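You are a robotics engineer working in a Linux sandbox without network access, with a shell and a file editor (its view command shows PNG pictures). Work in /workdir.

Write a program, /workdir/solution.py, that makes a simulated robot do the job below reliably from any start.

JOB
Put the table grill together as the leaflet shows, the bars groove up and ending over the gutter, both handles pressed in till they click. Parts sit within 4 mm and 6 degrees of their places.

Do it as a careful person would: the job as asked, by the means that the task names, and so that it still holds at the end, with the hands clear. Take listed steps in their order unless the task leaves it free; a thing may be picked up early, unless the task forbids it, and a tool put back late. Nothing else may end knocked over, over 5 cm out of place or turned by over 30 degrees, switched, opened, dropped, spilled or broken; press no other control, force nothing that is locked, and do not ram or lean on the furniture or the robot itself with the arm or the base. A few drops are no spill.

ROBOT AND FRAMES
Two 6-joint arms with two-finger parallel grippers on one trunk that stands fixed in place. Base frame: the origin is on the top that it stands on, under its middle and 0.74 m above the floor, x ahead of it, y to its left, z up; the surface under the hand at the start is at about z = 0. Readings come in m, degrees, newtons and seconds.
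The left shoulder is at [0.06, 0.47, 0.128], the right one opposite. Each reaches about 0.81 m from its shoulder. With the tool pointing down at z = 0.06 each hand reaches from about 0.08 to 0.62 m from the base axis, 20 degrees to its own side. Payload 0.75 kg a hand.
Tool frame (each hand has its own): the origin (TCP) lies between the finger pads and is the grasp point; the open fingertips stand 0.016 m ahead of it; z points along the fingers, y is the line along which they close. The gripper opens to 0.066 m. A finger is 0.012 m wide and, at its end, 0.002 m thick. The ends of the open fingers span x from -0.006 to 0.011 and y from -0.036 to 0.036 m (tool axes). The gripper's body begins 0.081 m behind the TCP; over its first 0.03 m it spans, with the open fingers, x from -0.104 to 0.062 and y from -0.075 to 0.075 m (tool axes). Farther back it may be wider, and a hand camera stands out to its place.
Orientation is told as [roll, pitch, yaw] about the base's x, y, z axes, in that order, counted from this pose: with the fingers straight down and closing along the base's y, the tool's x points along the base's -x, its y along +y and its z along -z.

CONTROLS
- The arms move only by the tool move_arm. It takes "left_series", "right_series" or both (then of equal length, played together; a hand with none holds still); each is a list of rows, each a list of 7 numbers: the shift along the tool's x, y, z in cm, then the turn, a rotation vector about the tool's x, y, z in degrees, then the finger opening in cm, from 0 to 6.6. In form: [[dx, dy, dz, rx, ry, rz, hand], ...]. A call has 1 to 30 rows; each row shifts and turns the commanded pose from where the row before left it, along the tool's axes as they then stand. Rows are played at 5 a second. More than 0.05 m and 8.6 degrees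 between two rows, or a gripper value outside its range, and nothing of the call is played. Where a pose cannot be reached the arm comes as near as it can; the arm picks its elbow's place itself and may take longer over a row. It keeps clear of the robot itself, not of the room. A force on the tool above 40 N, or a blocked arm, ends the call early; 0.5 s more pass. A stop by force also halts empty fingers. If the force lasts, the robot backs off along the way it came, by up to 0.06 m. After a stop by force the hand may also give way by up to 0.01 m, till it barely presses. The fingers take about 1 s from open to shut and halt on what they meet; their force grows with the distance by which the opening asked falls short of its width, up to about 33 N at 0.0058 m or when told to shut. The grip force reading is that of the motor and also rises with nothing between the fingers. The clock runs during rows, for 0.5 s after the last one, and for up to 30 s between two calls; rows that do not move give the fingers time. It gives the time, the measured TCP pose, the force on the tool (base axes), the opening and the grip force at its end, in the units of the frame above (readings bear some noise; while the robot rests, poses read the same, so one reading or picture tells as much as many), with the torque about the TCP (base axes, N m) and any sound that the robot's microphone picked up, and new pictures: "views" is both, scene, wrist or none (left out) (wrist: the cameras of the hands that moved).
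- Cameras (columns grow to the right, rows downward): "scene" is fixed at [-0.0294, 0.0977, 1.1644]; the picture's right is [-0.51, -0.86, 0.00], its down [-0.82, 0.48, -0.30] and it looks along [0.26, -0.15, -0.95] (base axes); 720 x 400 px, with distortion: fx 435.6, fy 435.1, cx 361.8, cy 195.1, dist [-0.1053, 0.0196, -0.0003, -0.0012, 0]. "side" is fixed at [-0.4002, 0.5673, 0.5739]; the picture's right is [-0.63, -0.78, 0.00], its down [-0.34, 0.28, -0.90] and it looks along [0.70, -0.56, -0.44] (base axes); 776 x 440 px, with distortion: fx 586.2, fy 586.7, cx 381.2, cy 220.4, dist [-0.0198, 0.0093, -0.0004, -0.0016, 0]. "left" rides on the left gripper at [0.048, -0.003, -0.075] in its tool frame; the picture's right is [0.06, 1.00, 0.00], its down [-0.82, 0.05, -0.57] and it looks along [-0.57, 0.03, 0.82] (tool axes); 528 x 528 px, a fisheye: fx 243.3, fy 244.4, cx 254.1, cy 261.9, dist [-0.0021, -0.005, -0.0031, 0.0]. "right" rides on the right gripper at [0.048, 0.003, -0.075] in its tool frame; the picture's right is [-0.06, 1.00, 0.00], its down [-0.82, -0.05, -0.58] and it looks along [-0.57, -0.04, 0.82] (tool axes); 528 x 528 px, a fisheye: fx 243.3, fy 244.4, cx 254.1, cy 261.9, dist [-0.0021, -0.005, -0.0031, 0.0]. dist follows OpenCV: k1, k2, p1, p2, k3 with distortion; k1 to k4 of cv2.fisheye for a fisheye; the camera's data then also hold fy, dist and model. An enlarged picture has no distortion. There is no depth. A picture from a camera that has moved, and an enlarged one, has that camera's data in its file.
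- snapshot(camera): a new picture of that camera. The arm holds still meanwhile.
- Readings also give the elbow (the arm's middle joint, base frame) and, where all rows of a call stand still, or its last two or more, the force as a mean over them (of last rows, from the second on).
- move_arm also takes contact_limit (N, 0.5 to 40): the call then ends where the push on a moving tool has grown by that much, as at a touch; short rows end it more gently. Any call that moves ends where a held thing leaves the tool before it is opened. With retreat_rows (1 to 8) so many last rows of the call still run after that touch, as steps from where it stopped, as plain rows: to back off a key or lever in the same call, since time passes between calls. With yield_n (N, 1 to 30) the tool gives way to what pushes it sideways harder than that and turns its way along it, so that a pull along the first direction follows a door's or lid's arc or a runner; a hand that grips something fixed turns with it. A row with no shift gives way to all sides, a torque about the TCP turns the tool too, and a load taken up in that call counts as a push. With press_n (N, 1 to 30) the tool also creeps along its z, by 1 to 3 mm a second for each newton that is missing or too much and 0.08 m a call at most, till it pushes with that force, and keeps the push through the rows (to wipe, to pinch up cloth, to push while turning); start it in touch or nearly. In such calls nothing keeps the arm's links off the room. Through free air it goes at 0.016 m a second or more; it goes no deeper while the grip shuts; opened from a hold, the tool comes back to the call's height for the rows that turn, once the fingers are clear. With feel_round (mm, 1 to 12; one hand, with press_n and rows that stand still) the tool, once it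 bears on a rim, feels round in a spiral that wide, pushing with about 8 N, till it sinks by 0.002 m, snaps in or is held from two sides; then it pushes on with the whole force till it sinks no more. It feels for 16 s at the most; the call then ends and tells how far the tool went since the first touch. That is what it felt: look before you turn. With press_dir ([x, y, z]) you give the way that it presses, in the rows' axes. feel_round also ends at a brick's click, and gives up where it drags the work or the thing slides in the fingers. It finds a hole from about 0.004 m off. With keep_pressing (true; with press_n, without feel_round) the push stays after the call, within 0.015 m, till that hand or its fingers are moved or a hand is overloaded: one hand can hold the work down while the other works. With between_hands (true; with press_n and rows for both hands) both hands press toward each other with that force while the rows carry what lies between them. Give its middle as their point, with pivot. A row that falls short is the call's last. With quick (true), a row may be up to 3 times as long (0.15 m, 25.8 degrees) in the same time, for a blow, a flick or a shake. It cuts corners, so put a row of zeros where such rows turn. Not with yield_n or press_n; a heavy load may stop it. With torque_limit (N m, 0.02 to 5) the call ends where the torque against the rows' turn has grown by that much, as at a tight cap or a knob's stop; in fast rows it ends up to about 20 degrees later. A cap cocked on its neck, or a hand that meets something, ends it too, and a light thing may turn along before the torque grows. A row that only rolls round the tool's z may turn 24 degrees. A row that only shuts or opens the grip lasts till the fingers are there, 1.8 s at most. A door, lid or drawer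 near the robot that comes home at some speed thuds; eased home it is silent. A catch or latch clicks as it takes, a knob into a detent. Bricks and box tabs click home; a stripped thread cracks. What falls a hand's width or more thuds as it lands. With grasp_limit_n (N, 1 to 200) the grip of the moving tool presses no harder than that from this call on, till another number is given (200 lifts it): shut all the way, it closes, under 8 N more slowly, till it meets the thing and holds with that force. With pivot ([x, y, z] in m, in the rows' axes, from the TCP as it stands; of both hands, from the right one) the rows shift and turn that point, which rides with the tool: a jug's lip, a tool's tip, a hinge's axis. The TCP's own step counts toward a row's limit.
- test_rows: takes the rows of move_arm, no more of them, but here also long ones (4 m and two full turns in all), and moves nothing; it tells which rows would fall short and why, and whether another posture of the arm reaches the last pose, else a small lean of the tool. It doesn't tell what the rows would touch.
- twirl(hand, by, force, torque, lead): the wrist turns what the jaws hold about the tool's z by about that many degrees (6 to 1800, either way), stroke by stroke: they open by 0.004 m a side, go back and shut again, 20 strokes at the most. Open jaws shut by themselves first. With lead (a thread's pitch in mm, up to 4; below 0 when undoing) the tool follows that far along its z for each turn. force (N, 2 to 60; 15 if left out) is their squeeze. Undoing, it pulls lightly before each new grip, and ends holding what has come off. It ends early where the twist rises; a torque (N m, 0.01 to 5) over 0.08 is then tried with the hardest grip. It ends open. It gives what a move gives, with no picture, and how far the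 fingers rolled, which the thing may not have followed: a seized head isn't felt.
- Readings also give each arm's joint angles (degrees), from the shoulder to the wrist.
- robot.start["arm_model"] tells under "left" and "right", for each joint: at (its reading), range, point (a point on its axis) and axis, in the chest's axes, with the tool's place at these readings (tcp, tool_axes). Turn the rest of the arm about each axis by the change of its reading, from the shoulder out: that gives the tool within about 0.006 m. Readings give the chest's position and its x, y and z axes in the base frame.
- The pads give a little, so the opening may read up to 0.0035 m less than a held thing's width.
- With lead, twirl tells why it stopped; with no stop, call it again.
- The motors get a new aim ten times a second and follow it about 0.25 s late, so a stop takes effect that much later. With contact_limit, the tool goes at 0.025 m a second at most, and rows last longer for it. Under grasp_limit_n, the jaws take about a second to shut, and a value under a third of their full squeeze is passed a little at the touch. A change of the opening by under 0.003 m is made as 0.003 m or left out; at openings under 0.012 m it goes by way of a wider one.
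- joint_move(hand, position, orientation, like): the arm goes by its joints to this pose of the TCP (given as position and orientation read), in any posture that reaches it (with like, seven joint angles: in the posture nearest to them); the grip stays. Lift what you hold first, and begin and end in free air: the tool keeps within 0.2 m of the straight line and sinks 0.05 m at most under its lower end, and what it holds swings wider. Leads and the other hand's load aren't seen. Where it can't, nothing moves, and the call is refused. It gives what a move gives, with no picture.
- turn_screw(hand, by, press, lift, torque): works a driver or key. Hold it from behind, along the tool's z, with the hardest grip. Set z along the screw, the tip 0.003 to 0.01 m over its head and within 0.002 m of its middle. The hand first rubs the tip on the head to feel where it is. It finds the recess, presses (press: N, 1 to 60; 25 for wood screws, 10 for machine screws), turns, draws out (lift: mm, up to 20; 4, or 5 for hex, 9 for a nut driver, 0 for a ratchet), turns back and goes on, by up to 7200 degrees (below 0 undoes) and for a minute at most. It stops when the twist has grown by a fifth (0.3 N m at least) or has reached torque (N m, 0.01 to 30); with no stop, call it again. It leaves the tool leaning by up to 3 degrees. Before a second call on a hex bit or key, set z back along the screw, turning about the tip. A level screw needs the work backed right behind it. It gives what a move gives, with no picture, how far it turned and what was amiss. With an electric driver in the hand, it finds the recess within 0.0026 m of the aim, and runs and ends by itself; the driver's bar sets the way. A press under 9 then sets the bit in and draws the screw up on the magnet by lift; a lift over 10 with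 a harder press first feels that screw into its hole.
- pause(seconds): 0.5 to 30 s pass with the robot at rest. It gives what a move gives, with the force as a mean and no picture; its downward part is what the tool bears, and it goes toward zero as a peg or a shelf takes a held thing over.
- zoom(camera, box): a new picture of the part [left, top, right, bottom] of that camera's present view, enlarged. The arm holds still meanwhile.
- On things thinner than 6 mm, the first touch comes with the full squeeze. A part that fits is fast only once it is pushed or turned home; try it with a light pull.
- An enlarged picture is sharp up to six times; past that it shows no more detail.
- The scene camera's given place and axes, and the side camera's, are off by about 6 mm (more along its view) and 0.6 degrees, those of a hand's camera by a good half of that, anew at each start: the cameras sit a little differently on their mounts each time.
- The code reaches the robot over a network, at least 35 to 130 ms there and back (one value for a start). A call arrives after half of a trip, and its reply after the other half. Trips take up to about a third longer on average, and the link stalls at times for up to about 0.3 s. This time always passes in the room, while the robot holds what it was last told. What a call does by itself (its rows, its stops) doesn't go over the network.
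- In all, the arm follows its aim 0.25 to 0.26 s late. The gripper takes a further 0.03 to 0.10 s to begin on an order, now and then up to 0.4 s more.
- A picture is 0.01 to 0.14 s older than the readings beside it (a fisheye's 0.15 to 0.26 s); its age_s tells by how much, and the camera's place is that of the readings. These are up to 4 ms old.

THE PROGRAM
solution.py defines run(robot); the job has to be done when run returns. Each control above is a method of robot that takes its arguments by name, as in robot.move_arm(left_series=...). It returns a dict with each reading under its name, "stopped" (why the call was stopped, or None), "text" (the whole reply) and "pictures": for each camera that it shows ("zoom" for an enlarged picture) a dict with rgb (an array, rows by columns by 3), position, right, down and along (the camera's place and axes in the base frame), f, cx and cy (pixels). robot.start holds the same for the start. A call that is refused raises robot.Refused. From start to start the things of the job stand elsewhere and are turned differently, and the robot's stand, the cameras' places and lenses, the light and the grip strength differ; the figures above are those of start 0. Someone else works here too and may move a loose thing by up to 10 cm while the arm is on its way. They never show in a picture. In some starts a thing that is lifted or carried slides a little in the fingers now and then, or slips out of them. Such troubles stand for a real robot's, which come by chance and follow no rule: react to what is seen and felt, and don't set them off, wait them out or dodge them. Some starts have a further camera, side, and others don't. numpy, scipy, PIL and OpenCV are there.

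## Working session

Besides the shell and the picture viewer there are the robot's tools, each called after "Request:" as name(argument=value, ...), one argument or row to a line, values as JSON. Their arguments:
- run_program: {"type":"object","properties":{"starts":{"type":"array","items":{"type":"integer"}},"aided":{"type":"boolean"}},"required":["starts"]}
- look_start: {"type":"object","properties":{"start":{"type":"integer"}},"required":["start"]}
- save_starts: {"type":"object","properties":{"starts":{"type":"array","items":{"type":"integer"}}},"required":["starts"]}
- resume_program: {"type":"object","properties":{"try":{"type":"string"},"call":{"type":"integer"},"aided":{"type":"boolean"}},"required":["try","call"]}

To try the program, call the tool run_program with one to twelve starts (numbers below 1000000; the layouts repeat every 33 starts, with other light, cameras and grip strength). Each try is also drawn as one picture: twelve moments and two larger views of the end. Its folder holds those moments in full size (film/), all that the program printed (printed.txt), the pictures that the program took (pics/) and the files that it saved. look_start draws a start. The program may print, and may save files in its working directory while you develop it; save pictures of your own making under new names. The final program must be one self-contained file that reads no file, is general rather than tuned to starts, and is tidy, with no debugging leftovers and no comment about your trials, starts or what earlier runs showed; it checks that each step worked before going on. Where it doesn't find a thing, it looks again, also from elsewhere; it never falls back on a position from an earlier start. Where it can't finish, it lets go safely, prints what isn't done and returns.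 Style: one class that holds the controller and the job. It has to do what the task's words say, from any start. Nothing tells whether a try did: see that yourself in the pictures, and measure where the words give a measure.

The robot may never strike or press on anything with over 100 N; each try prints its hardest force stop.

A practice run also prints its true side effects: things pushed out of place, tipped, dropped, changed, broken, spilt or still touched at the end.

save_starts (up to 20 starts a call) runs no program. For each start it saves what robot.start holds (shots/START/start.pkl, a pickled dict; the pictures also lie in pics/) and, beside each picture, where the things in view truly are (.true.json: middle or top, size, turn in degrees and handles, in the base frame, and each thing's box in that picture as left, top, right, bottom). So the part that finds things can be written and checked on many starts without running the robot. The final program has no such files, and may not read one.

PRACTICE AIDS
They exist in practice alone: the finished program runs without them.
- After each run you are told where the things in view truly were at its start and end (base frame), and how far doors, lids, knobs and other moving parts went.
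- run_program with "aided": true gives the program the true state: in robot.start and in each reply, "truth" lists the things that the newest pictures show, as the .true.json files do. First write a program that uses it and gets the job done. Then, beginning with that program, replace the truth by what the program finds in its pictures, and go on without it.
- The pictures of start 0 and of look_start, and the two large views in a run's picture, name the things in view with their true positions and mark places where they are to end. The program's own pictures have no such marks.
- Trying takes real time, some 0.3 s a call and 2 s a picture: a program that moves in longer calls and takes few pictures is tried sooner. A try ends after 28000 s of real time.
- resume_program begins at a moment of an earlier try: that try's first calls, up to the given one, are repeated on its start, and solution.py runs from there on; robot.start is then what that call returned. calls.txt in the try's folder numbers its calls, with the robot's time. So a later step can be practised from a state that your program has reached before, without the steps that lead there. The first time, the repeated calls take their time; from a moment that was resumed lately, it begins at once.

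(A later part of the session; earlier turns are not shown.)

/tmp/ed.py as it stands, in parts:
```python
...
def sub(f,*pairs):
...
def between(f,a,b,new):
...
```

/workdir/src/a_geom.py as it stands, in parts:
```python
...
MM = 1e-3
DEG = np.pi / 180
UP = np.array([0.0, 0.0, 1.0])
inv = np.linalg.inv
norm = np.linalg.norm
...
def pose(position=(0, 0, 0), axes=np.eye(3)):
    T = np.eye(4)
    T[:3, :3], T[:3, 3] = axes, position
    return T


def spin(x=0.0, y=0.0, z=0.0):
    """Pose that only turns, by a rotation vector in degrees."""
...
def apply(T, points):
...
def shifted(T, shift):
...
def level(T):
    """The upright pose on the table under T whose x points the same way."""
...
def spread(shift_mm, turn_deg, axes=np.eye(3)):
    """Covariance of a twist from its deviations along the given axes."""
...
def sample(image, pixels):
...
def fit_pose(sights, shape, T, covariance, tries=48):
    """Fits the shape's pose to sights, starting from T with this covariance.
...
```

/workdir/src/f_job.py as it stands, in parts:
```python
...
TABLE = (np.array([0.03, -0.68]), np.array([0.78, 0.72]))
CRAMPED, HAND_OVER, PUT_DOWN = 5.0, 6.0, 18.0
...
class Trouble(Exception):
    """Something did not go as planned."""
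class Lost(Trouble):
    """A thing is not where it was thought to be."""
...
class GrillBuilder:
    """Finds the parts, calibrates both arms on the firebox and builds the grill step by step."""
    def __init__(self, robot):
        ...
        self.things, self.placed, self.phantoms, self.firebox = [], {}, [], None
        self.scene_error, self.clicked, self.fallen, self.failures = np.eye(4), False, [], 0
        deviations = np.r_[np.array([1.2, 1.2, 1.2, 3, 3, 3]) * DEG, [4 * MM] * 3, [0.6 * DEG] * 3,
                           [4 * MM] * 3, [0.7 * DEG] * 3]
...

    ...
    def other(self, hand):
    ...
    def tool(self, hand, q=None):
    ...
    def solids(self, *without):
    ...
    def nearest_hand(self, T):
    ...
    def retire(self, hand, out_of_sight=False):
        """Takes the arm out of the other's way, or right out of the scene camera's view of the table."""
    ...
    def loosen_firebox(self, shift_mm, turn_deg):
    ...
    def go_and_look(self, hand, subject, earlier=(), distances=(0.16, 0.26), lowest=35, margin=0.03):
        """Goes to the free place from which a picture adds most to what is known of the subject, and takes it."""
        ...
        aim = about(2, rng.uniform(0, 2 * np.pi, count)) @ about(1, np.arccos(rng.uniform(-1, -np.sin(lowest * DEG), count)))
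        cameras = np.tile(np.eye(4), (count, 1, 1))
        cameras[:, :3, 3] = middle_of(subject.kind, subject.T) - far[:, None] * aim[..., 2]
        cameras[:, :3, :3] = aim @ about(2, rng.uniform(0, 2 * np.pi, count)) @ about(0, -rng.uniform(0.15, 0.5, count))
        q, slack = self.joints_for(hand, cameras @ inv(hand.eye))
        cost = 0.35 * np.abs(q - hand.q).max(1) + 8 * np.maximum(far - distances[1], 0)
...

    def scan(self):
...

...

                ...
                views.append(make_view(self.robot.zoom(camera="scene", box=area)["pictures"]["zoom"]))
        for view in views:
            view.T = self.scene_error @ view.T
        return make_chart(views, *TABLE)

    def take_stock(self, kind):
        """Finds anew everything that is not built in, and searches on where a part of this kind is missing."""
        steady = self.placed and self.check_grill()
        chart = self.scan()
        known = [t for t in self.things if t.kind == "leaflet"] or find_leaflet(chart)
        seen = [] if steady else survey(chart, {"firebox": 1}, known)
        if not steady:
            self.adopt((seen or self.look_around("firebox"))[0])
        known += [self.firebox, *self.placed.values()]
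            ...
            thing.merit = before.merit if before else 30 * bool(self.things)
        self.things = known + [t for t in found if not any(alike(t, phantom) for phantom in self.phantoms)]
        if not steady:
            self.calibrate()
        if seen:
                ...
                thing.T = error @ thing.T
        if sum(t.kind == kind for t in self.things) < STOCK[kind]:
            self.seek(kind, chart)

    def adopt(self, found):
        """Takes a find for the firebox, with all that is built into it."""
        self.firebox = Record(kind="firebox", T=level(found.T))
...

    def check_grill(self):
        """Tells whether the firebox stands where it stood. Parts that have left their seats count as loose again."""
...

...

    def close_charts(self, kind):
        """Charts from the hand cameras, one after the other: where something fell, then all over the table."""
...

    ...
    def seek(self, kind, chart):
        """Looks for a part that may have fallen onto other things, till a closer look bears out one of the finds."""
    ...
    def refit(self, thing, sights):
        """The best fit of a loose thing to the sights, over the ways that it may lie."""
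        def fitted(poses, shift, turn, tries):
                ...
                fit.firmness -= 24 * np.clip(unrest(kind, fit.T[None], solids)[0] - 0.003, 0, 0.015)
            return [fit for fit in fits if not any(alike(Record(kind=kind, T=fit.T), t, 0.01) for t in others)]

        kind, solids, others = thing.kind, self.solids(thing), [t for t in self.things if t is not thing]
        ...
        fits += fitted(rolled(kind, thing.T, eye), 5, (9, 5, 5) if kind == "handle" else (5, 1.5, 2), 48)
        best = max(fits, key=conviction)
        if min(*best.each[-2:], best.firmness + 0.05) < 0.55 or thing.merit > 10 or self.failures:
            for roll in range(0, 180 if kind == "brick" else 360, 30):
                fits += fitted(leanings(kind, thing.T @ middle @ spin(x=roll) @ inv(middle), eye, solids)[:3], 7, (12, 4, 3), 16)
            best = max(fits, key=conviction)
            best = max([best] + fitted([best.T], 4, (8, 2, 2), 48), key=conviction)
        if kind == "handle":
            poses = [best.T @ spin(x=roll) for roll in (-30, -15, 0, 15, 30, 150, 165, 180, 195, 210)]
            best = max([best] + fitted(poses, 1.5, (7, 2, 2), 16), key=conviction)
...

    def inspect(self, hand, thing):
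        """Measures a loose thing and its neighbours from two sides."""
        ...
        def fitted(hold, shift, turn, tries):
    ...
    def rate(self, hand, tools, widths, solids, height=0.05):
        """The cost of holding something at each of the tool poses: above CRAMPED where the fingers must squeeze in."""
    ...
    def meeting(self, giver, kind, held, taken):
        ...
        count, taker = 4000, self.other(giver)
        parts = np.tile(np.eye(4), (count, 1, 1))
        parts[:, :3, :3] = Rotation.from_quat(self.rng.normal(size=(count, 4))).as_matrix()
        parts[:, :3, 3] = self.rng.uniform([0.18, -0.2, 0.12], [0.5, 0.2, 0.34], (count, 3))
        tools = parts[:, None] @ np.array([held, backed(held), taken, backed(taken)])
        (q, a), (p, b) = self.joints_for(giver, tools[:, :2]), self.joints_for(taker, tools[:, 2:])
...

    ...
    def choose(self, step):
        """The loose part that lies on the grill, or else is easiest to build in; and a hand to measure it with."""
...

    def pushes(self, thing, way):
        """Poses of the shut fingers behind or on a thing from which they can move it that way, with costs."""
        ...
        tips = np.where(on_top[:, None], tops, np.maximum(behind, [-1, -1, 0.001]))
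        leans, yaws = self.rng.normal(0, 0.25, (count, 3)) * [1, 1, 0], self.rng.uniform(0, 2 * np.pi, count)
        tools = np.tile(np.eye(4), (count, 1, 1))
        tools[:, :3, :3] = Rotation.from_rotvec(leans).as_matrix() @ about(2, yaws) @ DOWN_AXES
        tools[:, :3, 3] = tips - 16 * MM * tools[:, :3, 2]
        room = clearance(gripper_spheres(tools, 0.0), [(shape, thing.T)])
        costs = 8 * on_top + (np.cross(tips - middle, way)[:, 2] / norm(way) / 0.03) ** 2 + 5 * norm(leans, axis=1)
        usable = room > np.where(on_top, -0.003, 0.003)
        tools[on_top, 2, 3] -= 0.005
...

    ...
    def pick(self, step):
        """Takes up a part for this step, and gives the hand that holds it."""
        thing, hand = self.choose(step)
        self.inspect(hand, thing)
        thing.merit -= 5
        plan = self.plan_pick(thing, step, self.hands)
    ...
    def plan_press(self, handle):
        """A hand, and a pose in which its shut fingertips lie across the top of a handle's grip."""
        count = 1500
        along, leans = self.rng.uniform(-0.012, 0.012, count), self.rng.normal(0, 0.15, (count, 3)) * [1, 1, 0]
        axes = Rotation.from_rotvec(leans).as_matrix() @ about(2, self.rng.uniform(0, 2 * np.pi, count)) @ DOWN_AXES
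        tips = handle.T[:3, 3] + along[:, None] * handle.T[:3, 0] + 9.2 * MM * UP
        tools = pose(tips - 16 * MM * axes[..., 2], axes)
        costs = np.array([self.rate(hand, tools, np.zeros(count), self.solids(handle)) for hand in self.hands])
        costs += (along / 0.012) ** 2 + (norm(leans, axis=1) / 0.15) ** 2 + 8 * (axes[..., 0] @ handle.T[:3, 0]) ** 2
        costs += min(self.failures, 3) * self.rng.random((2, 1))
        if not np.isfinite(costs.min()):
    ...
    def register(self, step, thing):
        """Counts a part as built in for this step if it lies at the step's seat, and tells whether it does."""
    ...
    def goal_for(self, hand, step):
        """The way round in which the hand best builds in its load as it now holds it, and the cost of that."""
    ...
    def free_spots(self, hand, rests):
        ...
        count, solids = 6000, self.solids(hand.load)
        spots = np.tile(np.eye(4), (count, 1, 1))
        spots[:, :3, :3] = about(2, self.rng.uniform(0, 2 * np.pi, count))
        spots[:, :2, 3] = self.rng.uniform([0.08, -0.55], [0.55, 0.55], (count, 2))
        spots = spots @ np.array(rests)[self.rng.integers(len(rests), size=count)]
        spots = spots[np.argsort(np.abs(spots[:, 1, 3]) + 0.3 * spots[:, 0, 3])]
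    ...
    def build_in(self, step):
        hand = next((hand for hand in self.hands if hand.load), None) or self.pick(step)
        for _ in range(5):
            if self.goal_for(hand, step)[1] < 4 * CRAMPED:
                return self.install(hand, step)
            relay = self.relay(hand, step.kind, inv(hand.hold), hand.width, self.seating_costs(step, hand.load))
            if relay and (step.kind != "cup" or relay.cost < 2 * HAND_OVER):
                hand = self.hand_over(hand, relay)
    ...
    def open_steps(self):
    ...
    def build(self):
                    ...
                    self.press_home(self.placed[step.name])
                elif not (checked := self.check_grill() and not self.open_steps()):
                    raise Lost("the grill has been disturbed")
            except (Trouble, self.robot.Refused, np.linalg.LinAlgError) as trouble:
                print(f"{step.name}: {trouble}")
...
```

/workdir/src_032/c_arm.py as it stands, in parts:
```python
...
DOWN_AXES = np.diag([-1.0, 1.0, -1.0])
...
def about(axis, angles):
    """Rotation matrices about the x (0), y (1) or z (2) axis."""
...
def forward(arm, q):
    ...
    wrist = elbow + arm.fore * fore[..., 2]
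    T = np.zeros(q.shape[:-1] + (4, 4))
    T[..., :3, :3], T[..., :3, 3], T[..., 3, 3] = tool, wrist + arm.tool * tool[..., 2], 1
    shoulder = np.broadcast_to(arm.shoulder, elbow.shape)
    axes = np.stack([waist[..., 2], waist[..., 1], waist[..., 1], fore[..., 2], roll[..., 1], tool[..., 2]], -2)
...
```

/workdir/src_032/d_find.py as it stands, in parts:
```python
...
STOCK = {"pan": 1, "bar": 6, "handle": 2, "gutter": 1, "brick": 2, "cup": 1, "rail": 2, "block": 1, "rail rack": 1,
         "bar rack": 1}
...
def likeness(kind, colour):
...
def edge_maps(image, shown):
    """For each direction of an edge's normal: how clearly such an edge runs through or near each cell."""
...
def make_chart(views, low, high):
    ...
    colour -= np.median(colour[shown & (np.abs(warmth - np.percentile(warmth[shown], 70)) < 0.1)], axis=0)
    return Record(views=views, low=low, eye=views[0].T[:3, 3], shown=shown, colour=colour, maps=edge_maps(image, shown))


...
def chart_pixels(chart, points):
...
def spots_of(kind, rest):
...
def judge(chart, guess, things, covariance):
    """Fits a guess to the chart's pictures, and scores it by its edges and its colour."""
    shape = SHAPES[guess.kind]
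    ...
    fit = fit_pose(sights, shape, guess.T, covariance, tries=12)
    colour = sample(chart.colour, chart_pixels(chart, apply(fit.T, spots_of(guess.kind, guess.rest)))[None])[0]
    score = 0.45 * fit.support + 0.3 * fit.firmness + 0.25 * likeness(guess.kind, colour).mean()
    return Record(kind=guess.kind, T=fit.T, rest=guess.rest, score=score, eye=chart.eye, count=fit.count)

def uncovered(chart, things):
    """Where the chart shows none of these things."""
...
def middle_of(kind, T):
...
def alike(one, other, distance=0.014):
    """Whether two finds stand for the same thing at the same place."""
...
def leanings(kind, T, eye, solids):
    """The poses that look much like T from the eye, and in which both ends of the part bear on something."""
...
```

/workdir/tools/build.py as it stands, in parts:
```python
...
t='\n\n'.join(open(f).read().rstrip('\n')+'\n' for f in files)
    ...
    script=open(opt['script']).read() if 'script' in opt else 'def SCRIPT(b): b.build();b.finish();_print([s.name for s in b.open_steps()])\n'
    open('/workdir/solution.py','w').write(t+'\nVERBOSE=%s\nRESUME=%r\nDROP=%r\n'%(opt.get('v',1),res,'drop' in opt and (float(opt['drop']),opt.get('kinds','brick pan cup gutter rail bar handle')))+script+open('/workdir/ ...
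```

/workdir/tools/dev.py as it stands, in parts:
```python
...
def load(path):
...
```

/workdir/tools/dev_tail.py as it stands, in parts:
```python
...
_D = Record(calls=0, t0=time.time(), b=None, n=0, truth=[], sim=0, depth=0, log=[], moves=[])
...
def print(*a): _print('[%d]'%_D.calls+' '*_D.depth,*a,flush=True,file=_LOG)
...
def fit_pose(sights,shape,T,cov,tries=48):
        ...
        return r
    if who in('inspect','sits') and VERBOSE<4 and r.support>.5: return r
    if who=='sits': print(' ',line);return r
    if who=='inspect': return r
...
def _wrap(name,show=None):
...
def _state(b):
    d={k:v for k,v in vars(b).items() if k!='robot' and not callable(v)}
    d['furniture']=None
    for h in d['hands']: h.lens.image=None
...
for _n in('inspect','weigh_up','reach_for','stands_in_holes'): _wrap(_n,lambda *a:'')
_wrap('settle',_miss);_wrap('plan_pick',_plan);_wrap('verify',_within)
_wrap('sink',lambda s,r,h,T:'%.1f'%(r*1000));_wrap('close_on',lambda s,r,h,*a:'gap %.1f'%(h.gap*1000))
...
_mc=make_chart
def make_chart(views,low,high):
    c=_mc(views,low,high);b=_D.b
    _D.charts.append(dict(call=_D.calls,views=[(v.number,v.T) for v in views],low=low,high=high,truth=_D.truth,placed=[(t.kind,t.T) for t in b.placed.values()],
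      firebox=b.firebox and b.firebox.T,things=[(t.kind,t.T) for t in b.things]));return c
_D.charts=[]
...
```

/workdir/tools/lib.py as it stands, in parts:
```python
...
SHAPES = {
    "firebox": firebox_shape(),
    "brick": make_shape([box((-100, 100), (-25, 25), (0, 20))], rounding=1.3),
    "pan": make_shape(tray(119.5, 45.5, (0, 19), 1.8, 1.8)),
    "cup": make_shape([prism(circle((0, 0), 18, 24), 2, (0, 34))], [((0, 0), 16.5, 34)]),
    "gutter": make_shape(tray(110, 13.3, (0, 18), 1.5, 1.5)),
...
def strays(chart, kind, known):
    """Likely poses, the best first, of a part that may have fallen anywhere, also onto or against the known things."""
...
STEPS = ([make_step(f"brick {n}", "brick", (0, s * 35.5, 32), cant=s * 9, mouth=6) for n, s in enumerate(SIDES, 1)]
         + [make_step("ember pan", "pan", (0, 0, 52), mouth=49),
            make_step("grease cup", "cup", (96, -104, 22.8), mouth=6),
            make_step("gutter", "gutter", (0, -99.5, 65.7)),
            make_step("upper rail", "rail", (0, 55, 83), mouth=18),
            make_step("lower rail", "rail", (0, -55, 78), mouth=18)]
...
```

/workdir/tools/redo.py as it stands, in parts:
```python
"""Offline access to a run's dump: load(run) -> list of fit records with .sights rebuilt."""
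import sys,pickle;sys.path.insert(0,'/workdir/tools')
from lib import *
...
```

```bash
cd /workdir && cat > /tmp/e3.py <<'E'
import sys;sys.path.insert(0,'/workdir/tools')
from ed import *
F='src/f_job.py';D='src/d_find.py'
sub('src/a_geom.py','''    T = np.eye(4)
    T[:3, :3], T[:3, 3] = axes, position
    return T
''','''    """One pose, or as many as there are positions or axes."""
    T = np.zeros(max(np.shape(position)[:-1], axes.shape[:-2]) + (4, 4))
    T[..., :3, :3], T[..., :3, 3], T[..., 3, 3] = axes, position, 1
    return T
''')
sub('src/c_arm.py','''    T = np.zeros(q.shape[:-1] + (4, 4))
    T[..., :3, :3], T[..., :3, 3], T[..., 3, 3] = tool, wrist + arm.tool * tool[..., 2], 1
''','''    T = pose(wrist + arm.tool * tool[..., 2], tool)
''')
sub(F,'''        cameras = np.tile(np.eye(4), (count, 1, 1))
        cameras[:, :3, 3] = middle_of(subject.kind, subject.T) - far[:, None] * aim[..., 2]
        cameras[:, :3, :3] = aim @ about(2, rng.uniform(0, 2 * np.pi, count)) @ about(0, -rng.uniform(0.15, 0.5, count))
''','''        cameras = pose(middle_of(subject.kind, subject.T) - far[:, None] * aim[..., 2],
                       aim @ about(2, rng.uniform(0, 2 * np.pi, count)) @ about(0, -rng.uniform(0.15, 0.5, count)))
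''','''        parts = np.tile(np.eye(4), (count, 1, 1))
        parts[:, :3, :3] = Rotation.from_quat(self.rng.normal(size=(count, 4))).as_matrix()
        parts[:, :3, 3] = self.rng.uniform([0.18, -0.2, 0.12], [0.5, 0.2, 0.34], (count, 3))
''','''        parts = pose(self.rng.uniform([0.18, -0.2, 0.12], [0.5, 0.2, 0.34], (count, 3)),
                     Rotation.from_quat(self.rng.normal(size=(count, 4))).as_matrix())
''','''        leans, yaws = self.rng.normal(0, 0.25, (count, 3)) * [1, 1, 0], self.rng.uniform(0, 2 * np.pi, count)
        tools = np.tile(np.eye(4), (count, 1, 1))
        tools[:, :3, :3] = Rotation.from_rotvec(leans).as_matrix() @ about(2, yaws) @ DOWN_AXES
        tools[:, :3, 3] = tips - 16 * MM * tools[:, :3, 2]
''','''        tools, leans = self.pointing_at(tips, 0.25)
''','5 * norm(leans, axis=1)\n','5 * leans\n',
'''    def pushes(self, thing, way):''','''    def pointing_at(self, tips, deviation):
        """Tool poses with the fingertips at these points, turned and leaning by chance; and how far they lean."""
        leans = self.rng.normal(0, deviation, tips.shape) * [1, 1, 0]
        axes = Rotation.from_rotvec(leans).as_matrix() @ about(2, self.rng.uniform(0, 2 * np.pi, len(tips))) @ DOWN_AXES
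        return pose(tips - 16 * MM * axes[..., 2], axes), norm(leans, axis=1)

    def pushes(self, thing, way):''',
'''        count = 1500
        along, leans = self.rng.uniform(-0.012, 0.012, count), self.rng.normal(0, 0.15, (count, 3)) * [1, 1, 0]
        axes = Rotation.from_rotvec(leans).as_matrix() @ about(2, self.rng.uniform(0, 2 * np.pi, count)) @ DOWN_AXES
        tips = handle.T[:3, 3] + along[:, None] * handle.T[:3, 0] + 9.2 * MM * UP
        tools = pose(tips - 16 * MM * axes[..., 2], axes)
        costs = np.array([self.rate(hand, tools, np.zeros(count), self.solids(handle)) for hand in self.hands])
        costs += (along / 0.012) ** 2 + (norm(leans, axis=1) / 0.15) ** 2 + 8 * (axes[..., 0] @ handle.T[:3, 0]) ** 2
''','''        along = self.rng.uniform(-0.012, 0.012, 1500)
        tools, leans = self.pointing_at(handle.T[:3, 3] + along[:, None] * handle.T[:3, 0] + 9.2 * MM * UP, 0.15)
        costs = np.array([self.rate(hand, tools, np.zeros(len(tools)), self.solids(handle)) for hand in self.hands])
        costs += (along / 0.012) ** 2 + (leans / 0.15) ** 2 + 8 * (tools[:, :3, 0] @ handle.T[:3, 0]) ** 2
''','''        spots = np.tile(np.eye(4), (count, 1, 1))
        spots[:, :3, :3] = about(2, self.rng.uniform(0, 2 * np.pi, count))
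        spots[:, :2, 3] = self.rng.uniform([0.08, -0.55], [0.55, 0.55], (count, 2))
''','''        spots = pose(self.rng.uniform([0.08, -0.55, 0], [0.55, 0.55, 0], (count, 3)),
                     about(2, self.rng.uniform(0, 2 * np.pi, count)))
''',
'''        self.scene_error, self.clicked, self.fallen, self.failures = np.eye(4), False, [], 0
''','''        self.scene_error, self.first_views = np.eye(4), []
        self.clicked, self.fallen, self.failures = False, [], 0
''',
'''        for view in views:
            view.T = self.scene_error @ view.T
        return make_chart(views, *TABLE)
''','''        for view in views:
            view.T = self.scene_error @ view.T
        chart = make_chart(views, *TABLE)
        if self.first_views:
            earlier = [Record(**vars(first) | {"T": view.T}) for first, view in zip(self.first_views, views)]
            chart.vacant = unchanged(chart, make_chart(earlier, *TABLE)) * uncovered(chart, self.things)
        return chart
''',
'''        steady = self.placed and self.check_grill()
''','''        steady = self.placed and self.sight_firebox()
''',
'''        self.things = known + [t for t in found if not any(alike(t, phantom) for phantom in self.phantoms)]
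''','''        self.things = known + [t for t in found if not any(alike(t, phantom) for phantom in self.phantoms)]
        self.first_views = self.first_views or chart.views
''',
'''        if sum(t.kind == kind for t in self.things) < STOCK[kind]:
            self.seek(kind, chart)
''','''        if sum(t.kind == kind for t in self.things) < STOCK[kind]:
            self.seek(kind, chart)
        if sum(t.kind == kind for t in self.things) == STOCK[kind] and self.placed:
            self.check_grill()
''')
between(F,'    def check_grill(self','    def close_charts(self','''    def sight_firebox(self):
        """Two sights of the firebox, if it still stands about where it stood."""
        sights = []
        for hand in self.hands * 2:
            if len(sights) < 2:
                self.retire(self.other(hand))
                self.loosen_firebox(2, 0.7)
                sight = self.go_and_look(hand, self.firebox, (), (0.22, 0.32), 45)
                sights += [sight] * sight.anchored
        return sights

    def check_grill(self):
        """Looks over the parts that are built in. Those that are seen to have left their seats count as loose again."""
        sights = self.sight_firebox()
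        if not sights:
            raise Lost("the firebox is not where it was")
        for step in reversed(STEPS):
            thing = self.placed.get(step.name)
            if not thing or any(t.kind in COVERS.get(step.kind, ()) for t in self.placed.values()):
                continue
            wide = [Record(**vars(sight) | {"blockers": sight.hands + self.solids(thing)}) for sight in sights]
            if self.is_astray(wide, step, thing) and not (step.kind == "handle" and thing.home):
                hand, closer = self.nearest_hand(thing.T), []
                self.retire(self.other(hand))
                for _ in range(2):
                    closer.append(self.go_and_look(hand, thing, closer))
                if self.is_astray(closer, step, thing):
                    thing.merit = 30
                    del self.placed[step.name]

    def is_astray(self, sights, step, thing):
        fit = fit_pose(sights, SHAPES[thing.kind], self.firebox.T @ thing.within, spread(2, 2))
        distance, angle = mismatch(thing.kind, fit.T, self.firebox.T @ step.seat)
        return fit.count > 12 and (fit.support < 0.45 or distance > 3.8 * MM or angle > 5.5 * DEG)

''')
sub(F,'''        """Takes up a part for this step, and gives the hand that holds it."""
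        thing, hand = self.choose(step)
        self.inspect(hand, thing)
''','''        """Takes up a part for this step, and gives the hand that holds it; none if the part is at a seat already."""
        thing, hand = self.choose(step)
        self.inspect(hand, thing)
        if any(self.register(each, thing) for each in STEPS if each.kind == step.kind and each.name not in self.placed):
            return None
''','''        for _ in range(5):
            if self.goal_for(hand, step)[1] < 4 * CRAMPED:
''','''        for _ in range(5):
            if not hand:
                return None
            if self.goal_for(hand, step)[1] < 4 * CRAMPED:
''','''                elif not (checked := self.check_grill() and not self.open_steps()):
                    raise Lost("the grill has been disturbed")
''','''                else:
                    self.check_grill()
                    checked = not self.open_steps()
                    if not checked:
                        raise Trouble("the grill has been disturbed")
''',
'''            return [fit for fit in fits if not any(alike(Record(kind=kind, T=fit.T), t, 0.01) for t in others)]
''','''            return [fit for fit in fits if apply(fit.T, SHAPES[kind].corners)[:, 2].min() > -0.009
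                    and not any(alike(Record(kind=kind, T=fit.T), t, 0.01) for t in others)]
''',
'''            best = max(fits, key=conviction)
            best = max([best] + fitted([best.T], 4, (8, 2, 2), 48), key=conviction)
''','''            best = max(fits, key=conviction)
            if best.support + best.firmness < 1.2:
                poses = [shifted(T, level(T)[:3, 1] * side) for T in (thing.T, best.T) for side in (-0.03, -0.015, 0.015, 0.03)]
                for T, roll in itertools.product(poses, (0, 90, 180, 270)):
                    fits += fitted(leanings(kind, T @ middle @ spin(x=roll) @ inv(middle), eye, solids)[:1], 7, (20, 4, 4), 16)
                best = max(fits, key=conviction)
            best = max([best] + fitted([best.T], 4, (8, 2, 2), 48), key=conviction)
''')
sub(D,'''    return Record(views=views, low=low, eye=views[0].T[:3, 3], shown=shown, colour=colour, maps=edge_maps(image, shown))
''','''    return Record(views=views, low=low, eye=views[0].T[:3, 3], shown=shown, colour=colour, maps=edge_maps(image, shown),
                  vacant=np.zeros(shown.shape, np.uint8))


def unchanged(chart, earlier):
    """Where a chart looks as an earlier one from the same place did."""
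    change = cv2.GaussianBlur(chart.colour - earlier.colour, (0, 0), 1.5)
    change = norm(change - np.median(change[chart.shown], axis=0), axis=2)
    return cv2.erode((change < max(0.06, 5 * np.median(change[chart.shown]))).astype(np.uint8), np.ones((5, 5)))
''',
'''    colour = sample(chart.colour, chart_pixels(chart, apply(fit.T, spots_of(guess.kind, guess.rest)))[None])[0]
    score = 0.45 * fit.support + 0.3 * fit.firmness + 0.25 * likeness(guess.kind, colour).mean()
''','''    spots = chart_pixels(chart, apply(fit.T, spots_of(guess.kind, guess.rest)))[None]
    score = (0.45 * fit.support + 0.3 * fit.firmness + 0.25 * likeness(guess.kind, sample(chart.colour, spots)).mean()
             - 0.25 * sample(chart.vacant, spots).mean())
''','"""Fits a guess to the chart\'s pictures, and scores it by its edges and its colour."""',
'"""Fits a guess to the chart\'s pictures, and scores it by edges and colour; lower where the table is thought vacant."""')
sub('tools/dev_tail.py',"who in('inspect','sits')","who in('inspect','is_astray')","who=='sits'","who=='is_astray'",
"_wrap('settle',_miss)","_wrap('register',lambda s,r,st,t:r and sys._getframe(2).f_code.co_name!='verify' and 'READOPTED');_wrap('settle',_miss)",
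"d['furniture']=None","d['furniture']=None;d['first_views']=[]",
"def make_chart(views,low,high):\n    c=_mc(views,low,high);b=_D.b\n","def make_chart(views,low,high):\n    c=_mc(views,low,high);b=_D.b\n    if b.first_views and views[0].number==b.first_views[0].number: return c\n")
E
python3 /tmp/e3.py && python3 tools/build.py && cat > /tmp/c1.py <<'E'
import sys;sys.path.insert(0,'/workdir/tools')
from redo import *
run=sys.argv[1];D=Dump(run);C=[c for c in pickle.load(open(f'/workdir/runs/{run}/charts.pkl','rb')) if len(c['views'])>1]
print([c['call'] for c in C])
c=C[int(sys.argv[2])]
views=[Record(**vars(D.view(n))|{'T':T}) for n,T in c['views']]
first=[Record(**vars(D.view(n))|{'T':T}) for (n,_),(_,T) in zip(C[0]['views'],c['views'])]
ch=make_chart(views,*TABLE);u=unchanged(ch,make_chart(first,*TABLE))
im=chart_image(ch,[]);im2=im.copy();im2[u>0]//=3
cv2.imwrite(sys.argv[3],cv2.resize(im2,None,fx=.8,fy=.8,interpolation=cv2.INTER_AREA)[::-1,::-1,::-1])
E
OMP_NUM_THREADS=1 python3 /tmp/c1.py 032_start12 3 /tmp/chg1.png
```

```text
[13, 71, 114, 235, 357, 438, 466, 522, 620, 693, 750, 785, 821, 852, 941, 1056, 1105, 1216, 1249, 1341, 1391, 1524, 1659, 1800, 1916, 1965, 2120, 2169, 2328, 2431]
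```

View /tmp/chg1.png

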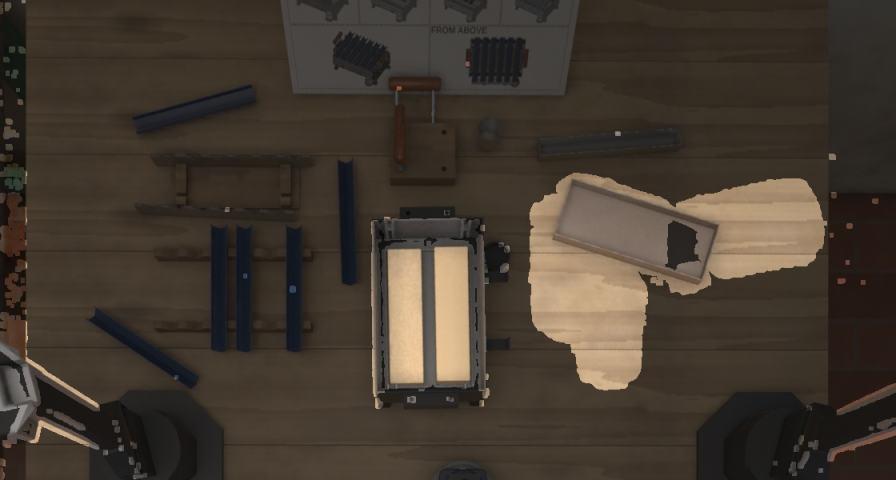

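```bash
cd /workdir && cat > /tmp/c2.py <<'E'
import sys,time;sys.path.insert(0,'/workdir/tools')
from redo import *
KIND={'fire brick':'brick','ember pan':'pan','grease cup':'cup','grease gutter':'gutter','notched rail':'rail','grooved grill bar':'bar','wooden grill handle':'handle'}
def one(run):
    D=Dump(run);C=[c for c in pickle.load(open(f'/workdir/runs/{run}/charts.pkl','rb')) if len(c['views'])>1];out=[]
    for c in [c for c in C if 'kind' in c][:3]:
        views=[Record(**vars(D.view(n))|{'T':T}) for n,T in c['views']]
        first=[Record(**vars(D.view(n))|{'T':T}) for (n,_),(_,T) in zip(C[0]['views'],c['views'])]
        ch=make_chart(views,*TABLE);ch.vacant=unchanged(ch,make_chart(first,*TABLE))*uncovered(ch,[Record(kind=k,T=T) for k,T in c['things']])
        known=[Record(kind=k,T=T) for k,T in c['known']];k=c['kind'];t0=time.time()
        r=strays(ch,k,known)
        tr=[np.array(t['centre']) for t in c['truth'] if KIND.get(t['name'])==k and not any(q.kind==k and norm(middle_of(k,q.T)-t['centre'])<.015 for q in known)]
        out.append('%s %d %s %.0fs %s truth %s'%(run,c['call'],k,time.time()-t0,[('%.2f'%f.score,(middle_of(k,f.T)*1000).round()) for f in r[:3]],[t*1000 for t in tr]))
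    return '\n'.join(out)
from multiprocessing import Pool
with Pool(2) as p:
    for o in p.imap(one,['032_start12','032_start2','032_start9','032_start1','032_start4','032_start8']): print(o,flush=True)
E
time OMP_NUM_THREADS=1 python3 /tmp/c2.py | sed 's/array//g'
```

```text
032_start12 466 rail 5s [('1.32', ([255.,  90.,  80.])), ('1.28', ([ 600., -586.,   12.])), ('1.26', ([ 553., -586.,   11.]))] truth [([259., 118.,  80.])]
032_start12 522 rail 6s [('1.30', ([268.,  89.,  81.])), ('1.29', ([239.,  89.,  77.])), ('1.22', ([275.,  90., 107.]))] truth [([259., 123.,  80.])]
032_start12 693 gutter 5s [('1.67', ([260., -37.,  91.])), ('1.56', ([249., -38.,  94.])), ('1.38', ([285., -40.,  79.]))] truth [([261., -38.,  75.])]
032_start2 173 pan 4s [('1.64', ([269.,  27.,  73.])), ('1.56', ([267.,  27.,  89.])), ('1.39', ([244.,  28., 100.]))] truth [([265.,  29.,  85.])]
032_start2 357 brick 3s [('1.36', ([ 399., -415.,   15.])), ('1.35', ([251.,  82.,  96.])), ('1.23', ([270.,  83.,  77.]))] truth [([269.,  20.,  42.])]
032_start2 431 brick 3s [('1.12', ([ 399., -415.,   14.])), ('1.01', ([403., 600.,   5.])), ('1.00', ([ 253., -414.,   16.]))] truth [([263.,  30.,  42.])]
032_start9 384 pan 4s [('1.40', ([296., -10.,  72.])), ('1.16', ([272.,  -5.,  25.])), ('1.12', ([320., -14.,  58.]))] truth [([294., -13.,  84.])]
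032_start9 419 brick 3s [('1.39', ([231., 493.,  37.])), ('1.39', ([230., 461.,  48.])), ('1.34', ([230., 429.,  47.]))] truth [([301.,  25.,  42.])]
032_start9 500 brick 3s [('1.40', ([232., 495.,  28.])), ('1.37', ([230., 464.,  47.])), ('1.33', ([231., 430.,  45.]))] truth [([291., -44.,  42.]), ([301.,  25.,  42.])]


032_start8 180 brick 4s [('1.57', ([301.,  17.,  35.])), ('1.56', ([285.,  14.,  88.])), ('1.53', ([294.,  13.,  62.]))] truth [([295.,  12.,  84.])]
real	0m44.413s
user	1m17.644s
sys	0m1.563s
```

```bash
cd /workdir && cat > /tmp/c3.py <<'E'
import sys,time;sys.path.insert(0,'/workdir/tools')
from redo import *
KIND={'fire brick':'brick','ember pan':'pan','grease cup':'cup','grease gutter':'gutter','notched rail':'rail','grooved grill bar':'bar','wooden grill handle':'handle'}
def one(job):
    run,kind,lo,hi=job
    D=Dump(run);C=[c for c in pickle.load(open(f'/workdir/runs/{run}/charts.pkl','rb')) if 'known' in c];out=[];seen=set()
    for d in D.fits:
        if d['who']=='refit' and d['kind']==kind and lo<d['call']<hi and d['call'] not in seen and len(seen)<5:
            seen.add(d['call']);c=[c for c in C if c['call']<=d['call']][-1]
            b=GrillBuilder.__new__(GrillBuilder);b.failures=1
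            t=Record(kind=kind,T=d['T'],merit=30,eye=c['views'][0][1][:3,3]);b.things=[Record(kind=k,T=T) for k,T in c['known']]+[t]
            t0=time.time();f=b.refit(t,D.sights(d))
            tr=min([np.array(x['centre'])-middle_of(kind,f.T) for x in d['truth'] if KIND.get(x['name'])==kind] or [np.ones(3)],key=norm)
            out.append('%s %d n=%d sup %.2f firm %.2f each %s err %s %.0fs'%(run,d['call'],len(d['sights']),f.support,f.firmness,f.each.round(2).tolist(),tr*1000,time.time()-t0))
    return '\n'.join(out)
from multiprocessing import Pool
with Pool(2) as p:
    for o in p.imap(one,[('032_start12','rail',466,620),('032_start2','pan',173,260),('032_start9','pan',384,415)]): print(o,flush=True)
E
time OMP_NUM_THREADS=1 python3 /tmp/c3.py
```

```text
032_start12 473 n=2 sup 0.54 firm 0.41 each [0.67, 0.43] err [-340.5  705.3   63.7] 2s
032_start12 475 n=3 sup 0.49 firm 0.32 each [0.45, 0.45, 0.55] err [-348.9  710.4   77. ] 3s
032_start12 477 n=4 sup 0.45 firm 0.30 each [0.48, 0.41, 0.43, 0.5] err [-348.9  709.7   74.1] 4s
032_start12 482 n=2 sup 0.65 firm 0.53 each [0.74, 0.55] err [ 1.4 -4.2 23.6] 4s
032_start12 484 n=3 sup 0.57 firm 0.36 each [0.64, 0.66, 0.4] err [-2.5 13.   2.8] 5s
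032_start2 179 n=2 sup 0.76 firm 0.70 each [0.75, 0.75] err [-0.7  2.2 -0.5] 2s
032_start9 391 n=2 sup 0.81 firm 0.79 each [0.78, 0.83] err [ 1.3 -2.9 -0.8] 2s
real	0m19.633s
user	0m23.623s
sys	0m0.409s
```

```bash
cd /workdir && ls runs/033_start1 | grep -v -E "^o0|^state" ; cat tools/sumrun.py; OMP_NUM_THREADS=1 python3 tools/mock.py 2 3 2>&1 | tail -5
```

```text
calls.txt
charts.pkl
dev.txt
dump.pkl
film
film.png
moves.pkl
pics
printed.txt
solution.py
"""Compact digest of dev logs: python3 tools/sumrun.py 029 [full]"""
import sys,glob,re
for f in sorted(sum((glob.glob('/workdir/runs/%s*/dev.txt'%a) for a in sys.argv[1:] if a[0].isdigit()),[])):
    print('==',f.split('/')[-2]);cur=[];
    for l in open(f):
        m=re.match(r'\[(\d+)\]\s*(.*)',l)
        if not m: cur.append(l.strip()[:110]) if ('Error' in l or 'Refused' in l) else 0;continue
        n,s=m.groups()
        if s.startswith('plan_pick'): cur.append(s.split(' cost')[0].split()[-1][0].upper()+'%.0f'%float(s.split('cost ')[1].split()[0]))
        elif s.startswith('hand_over'): cur.append('HO')
        elif s.startswith('put_down'): cur.append('PD')
        elif s.startswith('take_stock'): cur.append('STOCK' if 'saved' not in s else '(%s)'%s[10:].split('saved')[0].strip())
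        elif s.startswith(('DROP','strays')): cur.append('\n     '+re.sub(r'array|[\s,]+',' ',s)[:230])
        elif s.startswith('press_home'): cur.append('PRESS')
        elif s.startswith('sink'): cur.append('s%.0f'%float(s.split()[-1]))
        elif s.startswith('TROUBLE'): cur.append('\n     !![%s] %s'%(n,re.sub(r"['\[\],]|_play2|play|follow",'',s[8:])[:130]))
        elif s.startswith('TEXT'): cur.append('<%s>'%re.sub(r"; the commanded pose.*?one|['\[\]]|stopped in row \d+|\(the readings.*?\)",'',s[5:])[:70])
        elif s.startswith('verify'): cur.append(re.sub(r'\s+',' ',s.split('off seat')[1]))
        elif s.startswith(('build_in','calibrate','END')):
            print(' %s[%s] %s %s'%(s.split(' saved')[0].replace('build_in ','') if s[0]=='b' else s[:9],n,' '.join(cur),re.findall(r't=\d+|sim.*',s)[-1]));cur=[]
    if cur: print('  ..',' '.join(cur))
2: 26s calls 450 rows 4102 | gutter r>10; rail l>10; h1 l>10; h2 l>10
3: 36s calls 426 rows 3773 | cup down; h2 l>6
```

```bash
cd /workdir
python3 tools/build.py dev v=2; cp -r src src_034
```

```text
(no output)
```

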